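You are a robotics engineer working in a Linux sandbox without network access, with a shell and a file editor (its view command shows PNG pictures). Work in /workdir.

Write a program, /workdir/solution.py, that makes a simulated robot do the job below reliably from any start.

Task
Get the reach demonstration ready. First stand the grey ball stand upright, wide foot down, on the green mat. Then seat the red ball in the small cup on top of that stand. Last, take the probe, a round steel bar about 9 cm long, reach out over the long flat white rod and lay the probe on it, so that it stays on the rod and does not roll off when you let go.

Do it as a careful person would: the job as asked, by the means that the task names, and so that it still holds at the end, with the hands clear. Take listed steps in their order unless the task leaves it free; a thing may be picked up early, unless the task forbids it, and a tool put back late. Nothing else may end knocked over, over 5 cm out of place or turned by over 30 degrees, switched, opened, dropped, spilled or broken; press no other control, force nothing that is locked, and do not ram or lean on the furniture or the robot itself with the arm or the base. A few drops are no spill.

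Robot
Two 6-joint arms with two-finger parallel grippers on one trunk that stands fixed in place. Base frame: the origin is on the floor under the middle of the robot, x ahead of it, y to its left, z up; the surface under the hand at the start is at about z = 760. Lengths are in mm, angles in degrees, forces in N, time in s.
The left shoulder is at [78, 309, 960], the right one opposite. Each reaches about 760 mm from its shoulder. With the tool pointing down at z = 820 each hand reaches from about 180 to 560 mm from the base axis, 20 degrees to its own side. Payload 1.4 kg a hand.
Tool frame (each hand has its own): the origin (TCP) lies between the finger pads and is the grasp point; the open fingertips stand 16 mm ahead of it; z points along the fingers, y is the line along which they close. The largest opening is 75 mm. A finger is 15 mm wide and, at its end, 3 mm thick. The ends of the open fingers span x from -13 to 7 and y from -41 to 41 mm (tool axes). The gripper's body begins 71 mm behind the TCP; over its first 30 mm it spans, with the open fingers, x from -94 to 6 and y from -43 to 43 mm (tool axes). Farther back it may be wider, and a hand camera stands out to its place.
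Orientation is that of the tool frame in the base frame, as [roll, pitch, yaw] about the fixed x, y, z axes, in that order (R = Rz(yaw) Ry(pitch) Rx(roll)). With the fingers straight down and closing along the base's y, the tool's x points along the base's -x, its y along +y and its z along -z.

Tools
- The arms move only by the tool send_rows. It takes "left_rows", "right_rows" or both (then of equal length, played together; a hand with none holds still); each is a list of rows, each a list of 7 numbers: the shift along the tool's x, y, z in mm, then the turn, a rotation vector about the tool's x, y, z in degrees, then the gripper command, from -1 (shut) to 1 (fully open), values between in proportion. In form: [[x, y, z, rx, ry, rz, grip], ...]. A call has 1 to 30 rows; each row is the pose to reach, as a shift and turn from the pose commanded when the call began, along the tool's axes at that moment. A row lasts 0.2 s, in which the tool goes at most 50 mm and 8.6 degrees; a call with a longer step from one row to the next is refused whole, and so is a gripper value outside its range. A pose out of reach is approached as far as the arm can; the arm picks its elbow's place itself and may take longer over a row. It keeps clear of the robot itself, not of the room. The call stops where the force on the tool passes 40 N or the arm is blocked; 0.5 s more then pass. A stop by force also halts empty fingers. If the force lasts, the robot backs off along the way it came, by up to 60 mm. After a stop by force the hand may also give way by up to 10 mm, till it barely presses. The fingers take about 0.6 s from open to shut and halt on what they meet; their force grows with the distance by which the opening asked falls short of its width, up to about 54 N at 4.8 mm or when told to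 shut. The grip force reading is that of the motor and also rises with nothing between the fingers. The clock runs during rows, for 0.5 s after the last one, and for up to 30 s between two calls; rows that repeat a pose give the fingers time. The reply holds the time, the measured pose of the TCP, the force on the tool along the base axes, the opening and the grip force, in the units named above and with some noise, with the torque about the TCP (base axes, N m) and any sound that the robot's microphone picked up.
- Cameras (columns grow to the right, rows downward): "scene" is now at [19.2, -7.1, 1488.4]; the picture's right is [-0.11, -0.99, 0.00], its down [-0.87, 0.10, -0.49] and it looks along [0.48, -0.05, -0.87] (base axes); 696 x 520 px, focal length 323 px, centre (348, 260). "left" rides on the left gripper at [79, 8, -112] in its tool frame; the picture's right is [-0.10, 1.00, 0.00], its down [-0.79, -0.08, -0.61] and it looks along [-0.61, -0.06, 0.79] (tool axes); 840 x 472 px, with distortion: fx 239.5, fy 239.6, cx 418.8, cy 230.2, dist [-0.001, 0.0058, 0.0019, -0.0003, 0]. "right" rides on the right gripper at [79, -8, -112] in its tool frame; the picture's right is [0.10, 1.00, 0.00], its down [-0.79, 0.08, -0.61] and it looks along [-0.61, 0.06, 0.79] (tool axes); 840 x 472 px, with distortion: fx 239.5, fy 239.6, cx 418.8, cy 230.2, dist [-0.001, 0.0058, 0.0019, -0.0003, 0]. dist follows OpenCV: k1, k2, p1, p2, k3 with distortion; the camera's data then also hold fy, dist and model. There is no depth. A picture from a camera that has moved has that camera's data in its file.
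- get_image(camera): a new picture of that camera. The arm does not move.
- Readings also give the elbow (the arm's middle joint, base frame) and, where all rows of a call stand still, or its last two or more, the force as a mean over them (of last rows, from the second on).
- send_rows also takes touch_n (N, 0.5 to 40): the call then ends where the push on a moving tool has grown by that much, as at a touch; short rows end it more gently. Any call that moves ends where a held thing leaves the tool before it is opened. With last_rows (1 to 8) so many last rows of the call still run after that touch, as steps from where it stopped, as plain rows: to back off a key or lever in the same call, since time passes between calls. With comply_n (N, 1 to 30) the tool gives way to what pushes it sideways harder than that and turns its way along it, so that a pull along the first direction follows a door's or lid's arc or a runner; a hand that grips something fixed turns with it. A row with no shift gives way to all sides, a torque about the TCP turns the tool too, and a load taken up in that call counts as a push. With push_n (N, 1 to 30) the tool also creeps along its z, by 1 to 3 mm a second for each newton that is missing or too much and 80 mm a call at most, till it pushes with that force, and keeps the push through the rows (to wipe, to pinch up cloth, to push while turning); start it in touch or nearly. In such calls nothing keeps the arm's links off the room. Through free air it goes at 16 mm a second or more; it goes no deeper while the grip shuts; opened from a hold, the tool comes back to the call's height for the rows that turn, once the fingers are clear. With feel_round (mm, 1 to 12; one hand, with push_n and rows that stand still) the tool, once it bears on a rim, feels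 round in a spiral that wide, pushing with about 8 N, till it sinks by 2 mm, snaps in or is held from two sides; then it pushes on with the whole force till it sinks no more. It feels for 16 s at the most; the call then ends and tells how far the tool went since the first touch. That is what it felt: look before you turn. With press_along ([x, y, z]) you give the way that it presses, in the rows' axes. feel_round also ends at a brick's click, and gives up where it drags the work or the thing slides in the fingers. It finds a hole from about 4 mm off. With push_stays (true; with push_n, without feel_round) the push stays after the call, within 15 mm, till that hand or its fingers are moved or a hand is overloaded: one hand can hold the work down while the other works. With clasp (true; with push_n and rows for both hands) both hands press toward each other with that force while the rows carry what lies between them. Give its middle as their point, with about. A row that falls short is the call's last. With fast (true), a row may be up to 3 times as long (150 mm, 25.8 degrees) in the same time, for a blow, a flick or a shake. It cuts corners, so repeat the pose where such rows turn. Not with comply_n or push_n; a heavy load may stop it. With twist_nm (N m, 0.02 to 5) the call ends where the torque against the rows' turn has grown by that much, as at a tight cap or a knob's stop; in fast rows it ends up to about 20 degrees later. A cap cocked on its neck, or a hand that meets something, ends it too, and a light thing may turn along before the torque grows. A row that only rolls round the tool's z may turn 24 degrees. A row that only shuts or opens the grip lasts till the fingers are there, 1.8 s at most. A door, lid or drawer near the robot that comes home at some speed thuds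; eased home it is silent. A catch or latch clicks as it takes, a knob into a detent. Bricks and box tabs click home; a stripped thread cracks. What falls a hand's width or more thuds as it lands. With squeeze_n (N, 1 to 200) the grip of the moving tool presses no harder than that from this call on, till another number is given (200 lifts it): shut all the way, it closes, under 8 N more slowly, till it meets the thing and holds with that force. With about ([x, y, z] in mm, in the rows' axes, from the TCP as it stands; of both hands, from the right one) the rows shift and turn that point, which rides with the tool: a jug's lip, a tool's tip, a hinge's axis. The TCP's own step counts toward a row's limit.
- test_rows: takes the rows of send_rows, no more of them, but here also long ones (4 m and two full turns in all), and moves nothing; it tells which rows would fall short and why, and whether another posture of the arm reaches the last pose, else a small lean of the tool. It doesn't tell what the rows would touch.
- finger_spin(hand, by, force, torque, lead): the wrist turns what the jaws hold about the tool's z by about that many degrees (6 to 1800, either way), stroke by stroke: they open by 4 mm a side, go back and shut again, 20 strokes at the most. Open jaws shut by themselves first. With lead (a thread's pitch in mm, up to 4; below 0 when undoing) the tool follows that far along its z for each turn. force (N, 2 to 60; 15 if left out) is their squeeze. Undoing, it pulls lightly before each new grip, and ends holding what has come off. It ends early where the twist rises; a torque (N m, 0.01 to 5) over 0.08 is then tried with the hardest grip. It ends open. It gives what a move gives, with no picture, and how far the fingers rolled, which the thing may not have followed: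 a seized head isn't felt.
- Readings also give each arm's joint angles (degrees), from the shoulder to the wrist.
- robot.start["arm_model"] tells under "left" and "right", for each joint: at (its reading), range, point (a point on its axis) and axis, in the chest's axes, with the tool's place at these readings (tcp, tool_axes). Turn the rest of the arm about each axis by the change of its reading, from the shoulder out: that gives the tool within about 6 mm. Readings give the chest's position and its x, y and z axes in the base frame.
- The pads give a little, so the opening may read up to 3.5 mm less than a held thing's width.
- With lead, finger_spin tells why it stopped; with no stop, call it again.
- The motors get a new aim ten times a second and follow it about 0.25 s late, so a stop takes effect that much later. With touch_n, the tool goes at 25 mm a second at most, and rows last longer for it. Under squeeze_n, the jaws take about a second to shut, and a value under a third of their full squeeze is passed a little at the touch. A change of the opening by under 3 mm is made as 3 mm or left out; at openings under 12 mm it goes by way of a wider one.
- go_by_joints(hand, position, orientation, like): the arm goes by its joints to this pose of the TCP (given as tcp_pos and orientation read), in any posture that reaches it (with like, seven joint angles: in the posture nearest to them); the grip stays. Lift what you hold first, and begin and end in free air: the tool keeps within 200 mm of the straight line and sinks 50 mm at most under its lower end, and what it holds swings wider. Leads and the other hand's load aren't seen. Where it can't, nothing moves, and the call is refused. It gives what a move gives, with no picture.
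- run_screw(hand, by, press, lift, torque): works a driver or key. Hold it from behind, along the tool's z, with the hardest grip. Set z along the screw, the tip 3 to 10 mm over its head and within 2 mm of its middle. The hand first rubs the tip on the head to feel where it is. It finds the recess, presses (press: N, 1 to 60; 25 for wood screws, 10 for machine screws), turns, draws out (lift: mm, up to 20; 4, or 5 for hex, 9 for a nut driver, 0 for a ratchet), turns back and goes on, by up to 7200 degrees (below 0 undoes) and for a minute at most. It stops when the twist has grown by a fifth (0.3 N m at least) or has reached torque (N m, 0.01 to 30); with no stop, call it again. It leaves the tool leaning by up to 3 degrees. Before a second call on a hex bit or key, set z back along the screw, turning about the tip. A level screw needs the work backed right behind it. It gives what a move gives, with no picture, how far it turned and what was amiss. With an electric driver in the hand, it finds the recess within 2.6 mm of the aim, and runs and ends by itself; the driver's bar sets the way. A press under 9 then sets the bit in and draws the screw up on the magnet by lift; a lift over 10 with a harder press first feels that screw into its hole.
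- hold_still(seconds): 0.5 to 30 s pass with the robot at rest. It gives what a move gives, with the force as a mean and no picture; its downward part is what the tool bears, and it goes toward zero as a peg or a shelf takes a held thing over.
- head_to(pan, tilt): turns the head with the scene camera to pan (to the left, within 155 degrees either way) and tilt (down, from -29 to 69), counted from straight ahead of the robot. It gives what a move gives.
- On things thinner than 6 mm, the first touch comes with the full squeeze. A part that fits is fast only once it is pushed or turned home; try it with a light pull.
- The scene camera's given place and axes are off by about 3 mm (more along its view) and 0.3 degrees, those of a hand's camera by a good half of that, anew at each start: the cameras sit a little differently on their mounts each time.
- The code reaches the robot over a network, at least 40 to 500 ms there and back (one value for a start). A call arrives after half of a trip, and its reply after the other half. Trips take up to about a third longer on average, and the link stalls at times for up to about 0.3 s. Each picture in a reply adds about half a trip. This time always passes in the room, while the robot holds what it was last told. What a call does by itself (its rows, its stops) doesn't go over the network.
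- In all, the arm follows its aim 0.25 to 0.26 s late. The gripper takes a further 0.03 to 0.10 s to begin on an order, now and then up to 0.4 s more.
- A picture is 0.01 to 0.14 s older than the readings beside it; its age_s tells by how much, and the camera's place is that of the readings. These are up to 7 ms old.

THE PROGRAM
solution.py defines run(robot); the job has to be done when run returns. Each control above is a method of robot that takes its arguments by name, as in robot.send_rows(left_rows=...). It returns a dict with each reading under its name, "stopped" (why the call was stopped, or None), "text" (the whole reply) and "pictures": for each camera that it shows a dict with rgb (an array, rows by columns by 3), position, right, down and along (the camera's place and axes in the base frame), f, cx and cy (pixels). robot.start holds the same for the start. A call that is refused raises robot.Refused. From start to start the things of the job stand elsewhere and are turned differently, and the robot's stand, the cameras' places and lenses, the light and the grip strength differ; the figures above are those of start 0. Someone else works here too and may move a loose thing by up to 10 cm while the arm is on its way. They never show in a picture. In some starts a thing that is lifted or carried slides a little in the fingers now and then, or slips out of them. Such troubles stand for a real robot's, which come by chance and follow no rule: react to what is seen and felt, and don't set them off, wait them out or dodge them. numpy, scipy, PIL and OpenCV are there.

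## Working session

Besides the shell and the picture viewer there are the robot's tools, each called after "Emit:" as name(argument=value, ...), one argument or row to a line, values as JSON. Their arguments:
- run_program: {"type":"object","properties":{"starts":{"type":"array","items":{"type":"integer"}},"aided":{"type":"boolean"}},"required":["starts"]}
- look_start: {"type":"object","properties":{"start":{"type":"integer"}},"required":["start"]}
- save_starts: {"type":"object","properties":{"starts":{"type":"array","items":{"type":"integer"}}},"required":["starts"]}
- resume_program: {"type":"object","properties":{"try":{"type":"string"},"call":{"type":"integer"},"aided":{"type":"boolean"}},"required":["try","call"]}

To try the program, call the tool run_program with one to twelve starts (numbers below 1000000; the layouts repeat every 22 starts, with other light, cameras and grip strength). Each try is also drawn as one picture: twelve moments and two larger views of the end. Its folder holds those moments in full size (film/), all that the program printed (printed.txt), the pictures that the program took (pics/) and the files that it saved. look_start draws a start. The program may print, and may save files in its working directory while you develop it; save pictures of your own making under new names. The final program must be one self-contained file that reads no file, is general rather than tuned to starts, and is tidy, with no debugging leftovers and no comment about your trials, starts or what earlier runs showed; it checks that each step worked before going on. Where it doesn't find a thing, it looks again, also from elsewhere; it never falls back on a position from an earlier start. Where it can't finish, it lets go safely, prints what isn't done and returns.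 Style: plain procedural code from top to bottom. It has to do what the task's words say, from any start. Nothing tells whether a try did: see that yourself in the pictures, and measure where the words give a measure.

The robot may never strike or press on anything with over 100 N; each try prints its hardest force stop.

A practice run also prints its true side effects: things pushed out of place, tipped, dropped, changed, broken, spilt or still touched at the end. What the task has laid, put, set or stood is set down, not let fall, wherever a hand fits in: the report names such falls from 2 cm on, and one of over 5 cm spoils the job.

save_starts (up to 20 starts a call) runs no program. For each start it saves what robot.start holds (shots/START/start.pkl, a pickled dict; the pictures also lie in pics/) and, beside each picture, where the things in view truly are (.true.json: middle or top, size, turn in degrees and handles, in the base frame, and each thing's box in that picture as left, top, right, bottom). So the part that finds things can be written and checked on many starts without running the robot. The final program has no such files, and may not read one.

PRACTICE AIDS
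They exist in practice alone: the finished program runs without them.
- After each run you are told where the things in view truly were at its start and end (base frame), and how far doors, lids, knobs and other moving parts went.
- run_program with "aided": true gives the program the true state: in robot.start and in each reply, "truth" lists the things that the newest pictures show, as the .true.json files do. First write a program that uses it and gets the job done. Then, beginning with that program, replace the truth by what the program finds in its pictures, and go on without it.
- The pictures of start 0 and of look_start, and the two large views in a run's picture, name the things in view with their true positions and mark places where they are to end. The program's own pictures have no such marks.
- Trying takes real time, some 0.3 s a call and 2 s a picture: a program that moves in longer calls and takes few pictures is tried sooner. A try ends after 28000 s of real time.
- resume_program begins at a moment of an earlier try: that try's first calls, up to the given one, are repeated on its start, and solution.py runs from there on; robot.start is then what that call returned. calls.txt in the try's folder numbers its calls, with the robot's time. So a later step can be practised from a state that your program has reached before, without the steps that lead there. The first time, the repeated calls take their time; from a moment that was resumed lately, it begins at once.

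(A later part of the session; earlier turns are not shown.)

```bash
cd /workdir/dev && cat src/p6_job.py
```

```text
# ---------------------------------------------------------------- looking round

def scene_view(robot, pan):
    robot.head_to(pan=float(pan), tilt=58.0)
    return take_picture(robot, "scene")


def park(arms, heading, apart=60):
    for arm in arms:
        withdraw(arm)
        swing(arm, heading + apart * SIDE[arm["hand"]])


def locate_mat(robot, arms):
    """Turn the head to the mat and get the arms out of its view. Gives the mat."""
    pan = robot.start["head pan, tilt"][0]
    for offset in (0, 50, -50, 100, -100):
        mat = find_mat(scene_view(robot, np.clip(pan + offset, -150, 150)))
        for apart in (60, 80):
            if mat is not None:
                park(arms, bearing(mat["centre"]), apart)
                mat = find_mat(scene_view(robot, bearing(mat["centre"])))
            if mat is not None and mat["whole"]:
                return mat
    return None


def overlook(arm, heading, reach, pitch=20):
    """Hold the hand well above the table, looking out along that heading."""
    reach_out(arm, np.r_[arm_base(arm["hand"])[:2] + reach * toward(heading)[:2], TUCKED_Z - 40, heading, pitch, 0])


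def calibrate(arm, mat):
    """Find the camera's place on the hand, then the arm's error. Tells whether the mat could be fitted.

    A fingertip counts as found once two pictures agree on it.
    """
    hand, sightings, tips = arm["hand"], [], {}
    near_end = mat["centre"] - MAT_HALF[0] * toward(bearing(mat["centre"])) - arm_base(hand)
    for reach, offset in combinations((220, 300, 380), (50, 35, 20, 5, -10)):
        overlook(arm, bearing(near_end) + offset * SIDE[hand], reach)
        view = take_picture(arm["robot"], hand)
        for side in (1, -1):
            way = fingertip(arm, view, side)
            if way is not None:
                tips.update({side: (way + earlier) / 2 for earlier in sightings if length(way - earlier) < 0.004})
                sightings.append(way)
        if len(tips) == 2:
            arm["mount"] = find_mount(arm, view, tips)
            break
    for offset in (0, 12, -12):
        overlook(arm, bearing(near_end) + offset, min(length(near_end[:2]), 420))
        if look(arm, mat)["fitted"]:
            return True
    return False


def seat_of(stand):
    return stand["top"] + [0, 0, SEAT_H - STAND_H]


def seated_ball(view, stand):
    """The ball, if it sits in the stand's cup: it is seen at the seat and it hides the cup."""
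    seat = seat_of(stand)
    r, g, b = cv2.split(cv2.blur(view["rgb"], (3, 3)))
    hidden = sample(r - 1.4 * np.maximum(g, b), project(view, stand["top"])) > 0
    for centre in red_balls(view):
        if hidden and length(on_plane(view, project(view, centre), seat[2]) - seat) < 8:
            return {"centre": seat, "seated": True}
    return None


def note_things(scene, view, arms):
    """Add to the scene whatever this view shows that is still missing. Tells whether all is found."""
    mat = scene["mat"]
    middle = mat["centre"] * [0.75, 0.75, 1]
    scene["stand"] = scene["stand"] or find_stand(view, mat, middle, 350)
    if scene["stand"]:
        scene["ball"] = scene["ball"] or seated_ball(view, scene["stand"])
    scene["ball"] = scene["ball"] or find_ball(view, mat, middle, 450)
    scene["rod"] = scene["rod"] or find_rod(view, middle)
    if scene["rod"]:
        scene["probe"] = scene["probe"] or laid_probe(view, scene["rod"])
    scene["probe"] = scene["probe"] or find_probe(mask_arms(arms, view), mat, middle, 450)
    return all(scene.values())


def survey(robot, arms, mat):
    """Find the things with the scene camera and, where it doesn't show one, with the hands' cameras."""
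    heading = bearing(mat["centre"])
    park(arms, heading)
    view = scene_view(robot, heading)
    now = find_mat(view)
    if now and now["whole"] and length(now["centre"] - mat["centre"]) + 4 * abs(wrap(now["yaw"] - mat["yaw"], 180)) > 6:
        mat = now
    scene = {"view": view, "mat": mat, "stand": None, "ball": None, "probe": None, "rod": None}
    found = note_things(scene, view, arms)
    for offset, reach, pitch in ((0, 240, 0), (-35, 360, 20), (45, 240, 0), (-55, 240, 0), (10, 400, 25)):
        for arm in arms:
            if not found:
                overlook(arm, heading + offset * SIDE[arm["hand"]], reach, pitch)
                found = note_things(scene, look(arm, mat), [other for other in arms if other is not arm])
                park([arm], heading)
    return scene


def lies_on(rod, probe):
    along, across = np.abs(in_frame(rod, probe["centre"]))
    return along < ROD_HALF - PROBE_HALF + 5 and across < 13 and abs(wrap(probe["yaw"] - rod["yaw"], 180)) < 15


def steps_left(scene):
    """The steps that the scene doesn't show as done, in their order."""
    stand, ball, probe, rod = (scene[name] for name in ("stand", "ball", "probe", "rod"))
    done = [stand and inside_mat(scene["mat"], stand["foot"]) > FOOT_R + 6, ball and "seated" in ball, probe and rod and lies_on(rod, probe)]
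    return [step for step, is_done in zip(STEPS, done) if not is_done]


# ---------------------------------------------------------------- taking and putting

def holds(arm, grip):
    return -7 < arm["width"] - grip["width"] < 3


def pick_up(arm, mat, thing, pose, grip, find):
    """Close in on a thing, measuring it anew on the way, and grip it. Gives the thing as last seen."""
    if not reach_out(arm, drawn_back(pose, HOVER)) or not set_opening(arm, grip["opening"]):
        return None
    for distance, allowed in ((45, 25), (0, 12), (0, 7), (0, 7), (0, 7))[:grip["looks"]]:
        seen = find(look(arm, mat), mat, thing["centre"], 30)
        if seen is None or length(seen["centre"] - thing["centre"]) > allowed:
            return None
        skew = wrap(seen.get("yaw", 0) - thing.get("yaw", 0), 180)
        if abs(skew) > allowed:
            return None
        thing, pose = seen, grip_pose(seen["centre"], pose[3:] + [skew, 0, 0], grip)
        if length(true_pose(arm)[:3] - pose[:3]) < grip["tolerance"]:
            break
        if length(true_pose(arm)[:3] - pose[:3]) > 10 and not move(arm, drawn_back(pose, distance), pace=8.0):
            return None
        settle(arm, drawn_back(pose, distance), 0.6 * grip["tolerance"] + distance / 30)
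    set_opening(arm, 0)
    if holds(arm, grip):
        arm["taken_at"] = true_pose(arm)
        return thing
    set_opening(arm, grip["opening"])
    return None


def in_hand(arm, points):
    """Points in the tool's axes."""
    pose = true_pose(arm)
    return (points - pose[:3]) @ tool_axes(pose)


def put_down(arm, pose, grip):
    """Lower the held thing till it bears lightly at that pose, and let go."""
    above, below = shifted(pose, [0, 0, 7]), shifted(pose, [0, 0, -grip["press"]])
    if length(true_pose(arm)[:3] - above[:3]) > 5:
        move(arm, above, pace=6.0)
    settle(arm, above, 2)
    move(arm, below, pace=3.0)
    settle(arm, below, grip["press"] + 1.5, tries=2)
    set_opening(arm, grip["width"] + grip["release"])


def put_back(arm, room, pose, grip, load):
    """Return what the hand still holds to where it was taken."""
    if holds(arm, grip):
        carry(arm, room, shifted(pose, [0, 0, grip["lift"]]), grip, load)
        put_down(arm, pose, grip)


def spot_for_stand(scene, room):
    """A bare spot on the mat within easy reach that leaves the way to the ball and the probe free."""
    mat, foot = scene["mat"], scene["stand"]["foot"]
    spots = mat["centre"] + square(MAT_HALF[0], 10) @ turn("z", mat["yaw"]).T
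    spots = spots[inside_mat(mat, spots) >= FOOT_R + 24]
    cost = length(spots - foot) / 150 + np.maximum(70 - room_at(room, spots), 0) / 5
    if scene["probe"]:
        cost += np.maximum(220 - length(spots - scene["probe"]["centre"]), 0) / 25
    ball = np.r_[(scene["ball"] or mat)["centre"][:2], MAT_Z]
    cost += np.maximum(min(length(ball - foot), 70) - from_segment(ball, foot, spots), 0) / 10
    by_hand = []
    for hand in SIDE:
        base = arm_base(hand)
        wrist = ball + 170 * toward(bearing(base - ball))
        far = sum(np.maximum(length((place - base)[..., :2]) - 440, 0) ** 2 for place in (ball, spots))
        by_hand.append(far / 10000 + np.maximum(120 - from_segment(spots, ball, wrist), 0) / 12)
    return spots[np.argmin(cost + np.min(by_hand, 0))]


# ---------------------------------------------------------------- the three steps

def place_stand(arms, scene):
    mat, stand = scene["mat"], scene["stand"]
    room = map_room(scene, "stand")
    spot = spot_for_stand(scene, room)
    takes = grip_pose(stand["centre"], combinations(range(-180, 180, 15), range(0, 50, 5), [0]), STAND_GRIP)
    puts = shifted(takes, spot - stand["foot"])
    arm, take, put = choose(arms, room, takes, puts, STAND_GRIP, 1000 * np.abs(takes[:, None, 4] - puts[:, 4]))
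    stand = arm and pick_up(arm, mat, stand, take, STAND_GRIP, find_stand)
    if not stand:
        return
    take = true_pose(arm)
    load = [[*in_hand(arm, stand["foot"] + [0, 0, 8] + 18 * toward(angle)), 8] for angle in range(0, 360, 60)]
    put = np.r_[take[:3] + spot - stand["foot"], put[3], take[4:]]
    if carry(arm, room, shifted(put, [0, 0, 12]), STAND_GRIP, load) and holds(arm, STAND_GRIP):
        look(arm, mat)
        put_down(arm, put, STAND_GRIP)
    else:
        put_back(arm, room, take, STAND_GRIP, load)


def held_ball(arm, view, hold):
    """The centre of the ball, which may have slid along the fingers from where it was gripped."""
    pose = true_pose(arm)
    centres = pose[:3] + (hold + combinations([0], np.arange(-3, 3.1, 0.5), np.arange(-5, 10.1, 0.5))) @ tool_axes(pose).T
    across = np.linalg.svd([centres.mean(0) - view["eye"]])[2][1:]
    ring, runs = (toward(np.arange(0, 360, 10) + ahead)[:, :2] @ across for ahead in (0, 90))
    r, g, _ = cv2.split(view["rgb"])
    match = sum(edge_match(view, slopes(image, 1.0), centres[:, None] + BALL_R * ring, runs, 0.1) for image in (r - g, np.sqrt(g)))
    return centres[match.argmax()]


def ball_over_cup(arm, mat, stand, hold):
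    """Bring the held ball to just above the cup. Gives the pose at which it is seated."""
    for gap in (10, 7, 7, 7):
        view = look(arm, mat)
        stand, ball = find_stand(view, mat, stand["foot"], 15), held_ball(arm, view, hold)
        if stand is None or not holds(arm, BALL_GRIP):
            return None
        shift = seat_of(stand) - ball
        put = shifted(true_pose(arm), shift)
        if length(shift[:2]) < 1.8 and shift[2] > -11:
            break
        above = shifted(put, [0, 0, gap])
        if length(true_pose(arm)[:3] - above[:3]) > 8 and not move(arm, above, pace=5.0):
            return None
        settle(arm, above, 1.5)
    return put


def seat_ball(arms, scene):
    mat, stand, ball = scene["mat"], scene["stand"], scene["ball"]
    room = map_room(scene, "ball")
    angles = combinations(range(-180, 180, 15), range(0, 50, 5), [0])
    takes, puts = grip_pose(ball["centre"], angles, BALL_GRIP), grip_pose(seat_of(stand), angles, BALL_GRIP)
    arm, take, put = choose(arms, room, takes, puts, BALL_GRIP, 0)
    ball = arm and pick_up(arm, mat, ball, take, BALL_GRIP, find_ball)
    if not ball:
        return
    take = true_pose(arm)
    hold = in_hand(arm, ball["centre"]) * [1, 0, 1]
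    load = [[*hold, BALL_R]]
    put = ball_over_cup(arm, mat, stand, hold) if carry(arm, room, shifted(put, [0, 0, 28]), BALL_GRIP, load) else None
    if put is not None:
        put_down(arm, put, BALL_GRIP)
    else:
        put_back(arm, room, take, BALL_GRIP, load)


def probe_over_rod(arm, mat, rod, put, hold):
    """Bring the held probe to just above the rod and in line with it. Gives the pose at which it lies there."""
    for allowed in (20, 8):
        view = look(arm, mat)
        over = put[:3] + tool_axes(put) @ hold
        rims = find_rims(view, over - 35 * toward(put[3]), rod["yaw"])
        if rims is None or abs(in_frame(rims, over)[1]) > allowed or not holds(arm, PROBE_GRIP):
            return None
        put = np.r_[put[:3], put[3] + wrap(rims["yaw"] - put[3], 180), put[4:]]
        put[:2] = (rims["centre"] + in_frame(rims, over)[0] * toward(rims["yaw"]) - tool_axes(put) @ hold)[:2]
        if not move(arm, shifted(put, [0, 0, 15]), pace=6.0):
            return None
        settle(arm, shifted(put, [0, 0, 15]), 2)
    return put


def lay_probe(arms, scene):
    mat, probe, rod = scene["mat"], scene["probe"], scene["rod"]
    room = map_room(scene, "probe")
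    pitches, both_ways = range(-20, 50, 5), np.array([0, 180])
    takes = grip_pose(probe["centre"], combinations(probe["yaw"] + both_ways, pitches, range(-24, 25, 4)), PROBE_GRIP)
    options = combinations(range(-120, 121, 30), rod["yaw"] + both_ways, pitches, [0])
    places = np.r_[rod["centre"][:2], ROD_FLOOR_Z + PROBE_R] + options[:, :1] * toward(rod["yaw"])
    puts = grip_pose(places, options[:, 1:], PROBE_GRIP)
    extra = 1000 * np.abs(takes[:, None, 4] - puts[:, 4]) + (options[:, 0] / 100) ** 2
    arm, take, put = choose(arms, room, takes, puts, PROBE_GRIP, extra)
    probe = arm and pick_up(arm, mat, probe, take, PROBE_GRIP, find_probe)
    if not probe:
        return
    take = true_pose(arm)
    hold = in_hand(arm, probe["centre"]) * [1, 0, 1]
    load = [[*in_hand(arm, probe["centre"] + along * toward(probe["yaw"])), PROBE_R] for along in (-38, 38)]
    put[4] = take[4]
    put[2] = ROD_FLOOR_Z + PROBE_R - (tool_axes(put) @ hold)[2]
    put = probe_over_rod(arm, mat, rod, put, hold) if carry(arm, room, shifted(put, [0, 0, 28]), PROBE_GRIP, load) else None
    if put is not None:
        put_down(arm, put, PROBE_GRIP)
    else:
        put_back(arm, room, take, PROBE_GRIP, load)


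def let_go(arm):
    """Lower whatever the hand still holds till it bears, open, and draw the hand clear."""
    if arm["grip"] == -1 and arm["width"] > 5:
        pose = true_pose(arm)
        move(arm, np.r_[pose[:2], arm["taken_at"][2], pose[3:]], pace=6.0)
        set_opening(arm, FULL_OPENING)
    withdraw(arm)


def run(robot):
    arms = [new_arm(robot, hand) for hand in SIDE]
    ready, left, blind = [], list(STEPS), 0
    try:
        mat = locate_mat(robot, arms)
        if mat is None:
            print("Nothing is done: the green mat was not found.")
            return
        for arm in arms:
            if calibrate(arm, mat):
                ready.append(arm)
            park([arm], bearing(mat["centre"]))
        for attempt in range(ROUNDS + 1):
            scene = survey(robot, arms, mat)
            mat, left = scene["mat"], steps_left(scene)
            if not left or attempt == ROUNDS:
                break
            missing = [thing for thing in STEPS[left[0]] if not scene[thing]]
            blind = blind + 1 if missing else 0
            if blind == 2:
                print("Not found:", ", ".join(missing))
                break
            if missing:
                continue
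            if left[0] == "stand on the mat":
                place_stand(ready, scene)
            elif left[0] == "ball in the cup":
                seat_ball(ready, scene)
            else:
                lay_probe(ready, scene)
    except robot.Refused as refusal:
        print("The robot refused a call:", refusal)
        for arm in arms:
            let_go(arm)
    print("Not done: " + ", ".join(left) if left else "Done: " + ", ".join(STEPS))
```

```bash
cd /workdir/dev && cat src/p3_arm.py && cat src/p5_plan.py
```

```text
# ---------------------------------------------------------------- where a hand truly is

def new_arm(robot, hand):
    """What is known of an arm. Its "error" is a shift of the TCP and turns about four joint axes."""
    arm = {"robot": robot, "hand": hand, "grip": 1.0, "error": np.zeros(7), "mount": np.zeros(3),
           "doubt": np.diag(np.r_[3 * [8.0], 4 * [3.0]] ** 2), "fitted_at": np.zeros(3)}
    read(arm, robot.start)
    return arm


def read(arm, reply):
    hand = arm["hand"]
    axes = Rotation.from_euler("xyz", reply[hand + "_orientation"], degrees=True).as_matrix()
    arm["joints"] = inverse(hand, np.array(reply[hand + "_tcp_pos"], float), axes)
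    arm["width"], arm["elbow"] = reply[hand + "_width"], np.array(reply[hand + "_elbow"], float)


def twist(hand, joints, error):
    """The rotation that takes the tool from its read orientation to its true one."""
    axes = forward(hand, joints)[2][..., [0, 3, 4, 5], :]
    return Rotation.from_rotvec((error[3:] @ axes).reshape(-1, 3), degrees=True).as_matrix().reshape(axes.shape[:-2] + (3, 3))


def true_pose(arm):
    place, axes, _ = forward(arm["hand"], arm["joints"])
    return pose_from(place + arm["error"][:3], twist(arm["hand"], arm["joints"], arm["error"]) @ axes)


def joints_for(arm, poses):
    """The joint readings at which the hand truly has these poses."""
    place, axes = poses[..., :3] - arm["error"][:3], tool_axes(poses)
    joints = inverse(arm["hand"], place, axes)
    for _ in range(2):
        joints = inverse(arm["hand"], place, np.swapaxes(twist(arm["hand"], joints, arm["error"]), -1, -2) @ axes)
    return joints


def corrected(arm, view, error):
    """The view with its camera moved from the read pose by that error."""
    place, axes, _ = forward(arm["hand"], arm["joints"])
    rotation = twist(arm["hand"], arm["joints"], error)
    lever = view["eye"] - place + axes @ arm["mount"]
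    return dict(view, eye=place + error[:3] + rotation @ lever, axes=rotation @ view["axes"])


def line_gaps(view, mat, pixels, axis, value):
    """Pixels' distances from the lines on which a mat coordinate has a value, and those lines' normals."""
    plane = np.c_[turn("z", mat["yaw"])[:, :2], mat["centre"] - view["eye"]]
    back = np.linalg.inv(view["lens"] @ view["axes"].T @ plane)
    lines = back[axis] - value[..., None] * back[2]
    lines /= length(lines[..., :2])[..., None]
    return (pixels * lines[..., :2]).sum(-1) + lines[..., 2], lines[..., :2]


def nearest_edges(view, mat, pixels, normals):
    """For each pixel, the mat's edge that it lies on. An edge that faces the camera shows its lower rim."""
    axis, sign = np.array([0, 0, 1, 1]), np.array([1, -1, 1, -1])
    outside = np.maximum(sign * in_frame(mat, view["eye"])[axis] - MAT_HALF[axis], 0)
    value = sign * (MAT_HALF[axis] + outside * (MAT_Z - TABLE_Z) / (view["eye"][2] - TABLE_Z))
    gaps, ways = line_gaps(view, mat, pixels[:, None], axis, value)
    gaps = np.where(sign * (normals @ ways.T) > 0.93, np.abs(gaps), np.inf)
    side = gaps.argmin(1)
    keep = gaps.min(1) < 60
    return pixels[keep], axis[side[keep]], value[side[keep]]


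def nearest_grid(view, mat, pixels, normals):
    """For each pixel, the grid line that it lies on, where the lines are far enough apart to tell."""
    here = in_frame(mat, on_plane(view, pixels, MAT_Z))
    runs = in_frame(mat, on_plane(view, pixels + normals[:, ::-1] * [1, -1], MAT_Z)) - here
    axis = np.abs(runs).argmin(1)
    coordinate = np.take_along_axis(here, axis[:, None], 1)[:, 0]
    value = (np.round(coordinate / GRID_PITCH - GRID_PHASE[axis]) + GRID_PHASE[axis]) * GRID_PITCH
    spacing = np.abs(line_gaps(view, mat, pixels, axis, coordinate + GRID_PITCH)[0])
    keep = (np.abs(runs).min(1) < 0.2 * length(runs)) & (spacing > 4.5)
    return pixels[keep], axis[keep], value[keep]


def fit_step(arm, view, mat, error, firmness, groups):
    """One robust Gauss-Newton step. A group is matched lines, their tolerance and their total weight."""
    pull = firmness @ (arm["error"] - error)
    cameras = [corrected(arm, view, error + nudge) for nudge in np.r_[np.zeros((1, 7)), 0.01 * np.eye(7)]]
    for lines, tolerance, worth in groups:
        gaps = np.array([line_gaps(camera, mat, *lines)[0] for camera in cameras])
        slope = (gaps[1:] - gaps[0]) / 0.01
        weight = worth / (gaps.shape[1] + 200) / (1 + (gaps[0] / tolerance) ** 2) ** 2
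        firmness = firmness + (slope * weight) @ slope.T
        pull = pull - (slope * weight) @ gaps[0]
    return error + np.linalg.solve(firmness, pull), firmness


def share_within(view, mat, lines, tolerance):
    """The share of matched pixels that lie that near their lines; a few pixels count for little."""
    return (np.abs(line_gaps(view, mat, *lines)[0]) < tolerance).sum() / (len(lines[0]) + 30)


def fit_to_mat(arm, view, mat):
    """Correct the arm's error by the mat's edges and then by its grid. Tells whether the mat fitted."""
    place = forward(arm["hand"], arm["joints"])[0]
    drift = min(0.25 + length(place - arm["fitted_at"]) / 200, 1)
    arm["doubt"] = arm["doubt"] + np.diag((drift * np.r_[3 * [4.0], 4 * [0.4]]) ** 2)
    arm["fitted_at"] = place
    prior, error = np.linalg.inv(arm["doubt"]), arm["error"]
    edges, grid = mat_edges(view), grid_lines(view)
    for tolerance in (40, 20, 10, 6, 4, 3, 2, 2, 2):
        lines = nearest_edges(corrected(arm, view, error), mat, *edges)
        error, firmness = fit_step(arm, view, mat, error, prior, [(lines, tolerance, 20)])
    if share_within(corrected(arm, view, error), mat, lines, 2.5) < 0.6:
        return False
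    finer = error
    for tolerance in (3, 2, 1.5, 1, 0.7, 0.5, 0.5):
        cells = nearest_grid(corrected(arm, view, finer), mat, *grid)
        finer, firmer = fit_step(arm, view, mat, finer, prior, [(lines, 2, 20), (cells, tolerance, 300)])
    camera = corrected(arm, view, finer)
    if share_within(camera, mat, cells, 0.6) > 0.65 and share_within(camera, mat, lines, 2.5) > 0.6:
        error, firmness = finer, firmer
    arm["error"], arm["doubt"] = error, np.linalg.inv(firmness)
    return True


def mask_gripper(arm, view):
    """Take the hand's own fingers and body out of what its camera sees."""
    place, axes, _ = forward(arm["hand"], arm["joints"])
    finger = np.array([[8, 0, 17], [-9, 0, 17], [8, 5, 17], [8, 20, -35], [5, 27, -62], [-60, 27, -72], [-60, 0, -72], [7, 0, -62]])
    body = np.array([[5, -62, -62], [5, 62, -62], [0, -35, -150], [0, 35, -150]])
    for part in [(finger + [0, arm["width"] / 2, 0]) * [1, side, 1] for side in (1, -1)] + [body]:
        pixels = project(view, place + (part - arm["mount"]) @ axes.T)
        cv2.fillConvexPoly(view["seen"], cv2.convexHull(np.round(pixels).astype(np.int32)), 0)


def mask_arms(arms, view):
    """The view without the parts in which the arms may show."""
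    seen = view["seen"].copy()
    for arm in arms:
        base, (place, axes, _) = arm_base(arm["hand"]), forward(arm["hand"], arm["joints"])
        joints = [np.r_[base[:2], TABLE_Z], base, arm["elbow"], place - axes @ WRIST_TO_TCP, place]
        for ends in zip(joints, joints[1:]):
            paint(seen, view, ends, 55, 0)
    return dict(view, seen=seen)


def take_picture(robot, camera):
    return make_view(robot.get_image(camera=camera)["pictures"][camera])


def look(arm, mat):
    """A picture from the hand's camera, with that camera's true place. Its "fitted" tells whether the mat was used."""
    view = take_picture(arm["robot"], arm["hand"])
    mask_gripper(arm, view)
    fitted = fit_to_mat(arm, view, mat)
    return dict(corrected(arm, view, arm["error"]), fitted=fitted)


def fingertip(arm, view, side):
    """The direction, in the tool's axes, in which an open fingertip shows against a plain bright ground."""
    place, axes, _ = forward(arm["hand"], arm["joints"])
    guess = project(view, place + axes @ (TIP_CORNER * [1, side, 1]))
    patch = cv2.getRectSubPix(view["rgb"][..., 0].copy(), (37, 37), tuple(guess.tolist()))
    patch = cv2.resize(patch, None, fx=4, fy=4, interpolation=cv2.INTER_CUBIC)
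    bright, dark = np.median(patch), np.percentile(patch[-20:], 10)
    rows, columns = np.nonzero(patch < (bright + dark) / 2)
    if bright < max(0.5, 1.7 * dark) or not 20 < rows.min() < 115:
        return None
    apex = np.array([columns[rows < rows.min() + 6].mean(), rows.min()])
    y, x = np.indices(patch.shape)
    ground = np.abs(x - apex[0]) > 22 + 0.9 * (y - apex[1]) - 100 * (y < apex[1] - 10)
    if patch[ground & (y < apex[1] + 36)].min() < 0.75 * bright:
        return None
    return rays(view, guess + (apex - 73.5) / 4) @ view["axes"].T @ axes


def find_mount(arm, view, tips):
    """How far the camera sits from its given place on the hand, judged by the directions of both fingertips."""
    place, axes, _ = forward(arm["hand"], arm["joints"])
    across = {side: np.eye(3) - np.outer(way, way) / (way @ way) for side, way in tips.items()}
    miss = [across[side] @ (TIP_CORNER * [1, side, 1] - (view["eye"] - place) @ axes) for side in tips]
    return np.linalg.solve(sum(across.values()) + 0.005 * np.eye(3), sum(miss))


# ---------------------------------------------------------------- keeping clear

def shapes(scene):
    """The things found, as round-ended bars: name, two ends and radius."""
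    stand, ball, probe, rod = (scene[name] for name in ("stand", "ball", "probe", "rod"))
    bars = []
    if stand:
        bars += [("stand", [stand["foot"], stand["top"]], COLUMN_R + 3), ("stand", 2 * [stand["foot"]], FOOT_R)]
    if ball:
        bars += [("ball", 2 * [ball["centre"]], BALL_R + 2)]
    for name, bar, half, radius in (("probe", probe, PROBE_HALF, PROBE_R + 3), ("rod", rod, ROD_HALF, 26)):
        if bar:
            bars += [(name, bar["centre"] + np.outer([-half, half], toward(bar["yaw"])), radius)]
    return bars


def clutter(view, known):
    """For each pixel that shows neither table, mat nor a known shape, how tall the thing may be; elsewhere -1.

    Specks and narrow black patches are flat marks, and wide black patches are low things like a keyboard.
    """
    rgb = view["rgb"]
    busy = ndimage.gaussian_filter(np.hypot(*slopes(rgb[..., 0], 0.8)), 1.5) > 0.05
    green = cv2.morphologyEx(view["green"].astype(np.uint8), cv2.MORPH_CLOSE, np.ones((3, 3), np.uint8))
    busy &= cv2.dilate(green, np.ones((7, 7), np.uint8)) == 0
    filled = (((rgb.min(2) < 0.55) | busy) & (green == 0)).astype(np.uint8)
    for _, ends, radius in known:
        paint(filled, view, ends, radius, 0)
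    filled = cv2.morphologyEx(filled, cv2.MORPH_OPEN, np.ones((3, 3), np.uint8))
    filled = cv2.morphologyEx(filled, cv2.MORPH_CLOSE, np.ones((5, 5), np.uint8))
    count, labels = cv2.connectedComponents(filled)
    depth = ndimage.distance_transform_edt(filled)
    half_width = np.array(ndimage.maximum(depth, labels, np.arange(count)))
    black = np.array(ndimage.median(rgb.max(2), labels * (depth > half_width[labels] / 2), np.arange(count))) < 0.27
    height = np.where(black, np.where(half_width > 14, 45, 0), np.where(half_width > 4.5, TALLEST, 0))
    return np.where(filled, height[labels], -1)


def map_room(scene, taken):
    """For each cell of the space over the table, its distance from anything but the rod and the thing taken.

    A column of cells counts as filled as far up as the scene picture shows clutter through it.
    """
    corner = np.r_[0.6 * scene["mat"]["centre"][:2] - 600, TABLE_Z]
    cells = corner + CELL * np.moveaxis(np.indices((150, 150, 32)), 0, -1)
    columns, rows = np.moveaxis(np.round(project(scene["view"], cells)), -1, 0)
    heights = ndimage.map_coordinates(clutter(scene["view"], shapes(scene)), [rows, columns], order=0, cval=-1)
    solid = np.cumprod(cells[..., 2] <= TABLE_Z + heights, -1) > 0
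    for name, ends, radius in shapes(scene):
        if name not in (taken, "rod"):
            solid |= from_segment(cells, *ends) < radius
    return {"corner": corner, "distance": CELL * ndimage.distance_transform_edt(~solid)}


def room_at(room, points):
    cells = np.clip(np.round((points - room["corner"]) / CELL).astype(int), 0, np.array(room["distance"].shape) - 1)
    return room["distance"][cells[..., 0], cells[..., 1], cells[..., 2]]


def crowding(room, poses, opening, load=()):
    """A cost for how near the hand, and what it carries, come to the table and to other things.

    Both are given as spheres in the tool's axes; only fingers and load may come near the table.
    """
    fingers = [[x, side * (opening / 2 + y), z, radius] for side in (1, -1)
               for x, y, z, radius in ((-1, 3, 8, 9), (-10, 10, -25, 17), (-20, 18, -58, 22))]
    spheres = np.array(HAND_SPHERES + fingers + list(load), float)
    centres = poses[..., None, :3] + spheres[:, :3] @ np.swapaxes(tool_axes(poses), -1, -2)
    gaps = room_at(room, centres)
    body = slice(len(HAND_SPHERES))
    gaps[..., body] = np.minimum(gaps[..., body], centres[..., body, 2] - TABLE_Z + 10)
    margin = np.where(np.arange(len(spheres)) < len(HAND_SPHERES), 30, 16)
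    return (np.maximum(1 - (gaps - spheres[:, 3]) / margin, 0) ** 2).sum(-1) * 10


def effort(arm, room, poses, opening):
    """A cost for reaching out to each of these poses; infinite where the joints don't allow it."""
    hand, hover = arm["hand"], drawn_back(poses, HOVER)
    way = np.concatenate([between(hand, tucked_for(hand, hover), hover, [0.5, 0.75, 1]),
                          between(hand, hover, poses, [0.5, 1])], -2)
    joints = joints_for(arm, np.concatenate([way, shifted(poses, [0, 0, 25])[..., None, :]], -2))
    slack = joint_room(joints).min(-1)
    strain = (np.maximum(12 - slack, 0) / 5) ** 2 + (joints[..., -1, 5] / 90) ** 2
    lean = (poses[..., 4] / 25) ** 2 + (poses[..., 5] / 8) ** 2
    return np.where(slack > 3, crowding(room, way, opening).max(-1) + strain + lean, np.inf)


def combinations(*ranges):
    return np.stack(np.meshgrid(*ranges, indexing="ij"), -1).reshape(-1, len(ranges)).astype(float)


def grip_pose(point, angles, grip):
    """Poses at these angles with the point between the pads and the lowest fingertip at the grip's dip."""
    axes = tool_axes(np.concatenate([0 * angles, angles], -1))
    corners = combinations([-8, 7], np.array([-1, 1]) * ((grip["opening"] + grip["width"]) / 4 + 2), [TIP_AHEAD])
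    back = (grip["dip"] + (axes[..., 2, :] @ corners.T).min(-1)) / axes[..., 2, 2]
    return np.concatenate([point - back[..., None] * axes[..., 2], angles], -1)


def choose(arms, room, takes, puts, grip, extra):
    """The arm and the poses for taking and for putting that cost least, with an extra cost for each pair."""
    best = (np.inf, None, None, None)
    for arm in arms:
        cost = effort(arm, room, takes, grip["opening"])[:, None] + extra
        cost = cost + effort(arm, room, puts, grip["width"] + grip["release"])
        cost += (wrap(takes[:, None, 3] - puts[:, 3]) / 120) ** 2
        take, put = np.unravel_index(cost.argmin(), cost.shape)
        if cost[take, put] < best[0]:
            best = (cost[take, put], arm, takes[take], puts[put])
    return best[1:]


def carry(arm, room, goal, grip, load):
    """Lift what the hand holds and take it to that pose by the lowest way that is clear."""
    hand, start, routes = arm["hand"], true_pose(arm), []
    near = between(hand, start, goal, [max(1 - 70 / (length(goal[:2] - start[:2]) + 1), 0)])[0]
    for lift in (grip["lift"], 45, 85, 150):
        low = start[2] + lift
        route = [start, np.r_[start[:2], low, start[3:]]]
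        if goal[2] > low + 20:
            route += [np.r_[near[:2], z, near[3:]] for z in (low, goal[2])]
        route = np.array(route + [np.r_[goal[:2], max(low, goal[2]), goal[3:]], goal])
        way = between(hand, route[1:-1], route[2:], np.linspace(0, 1, 16))
        cost = crowding(room, way, arm["width"], load).max() + lift / 25
        routes.append((cost + 100 * max(-joint_room(joints_for(arm, way)).min(), 0), route))
    route = min(routes, key=lambda item: item[0])[1]
    return move(arm, route[1], pace=8.0) and move(arm, *route[2:], pace=16.0)
```

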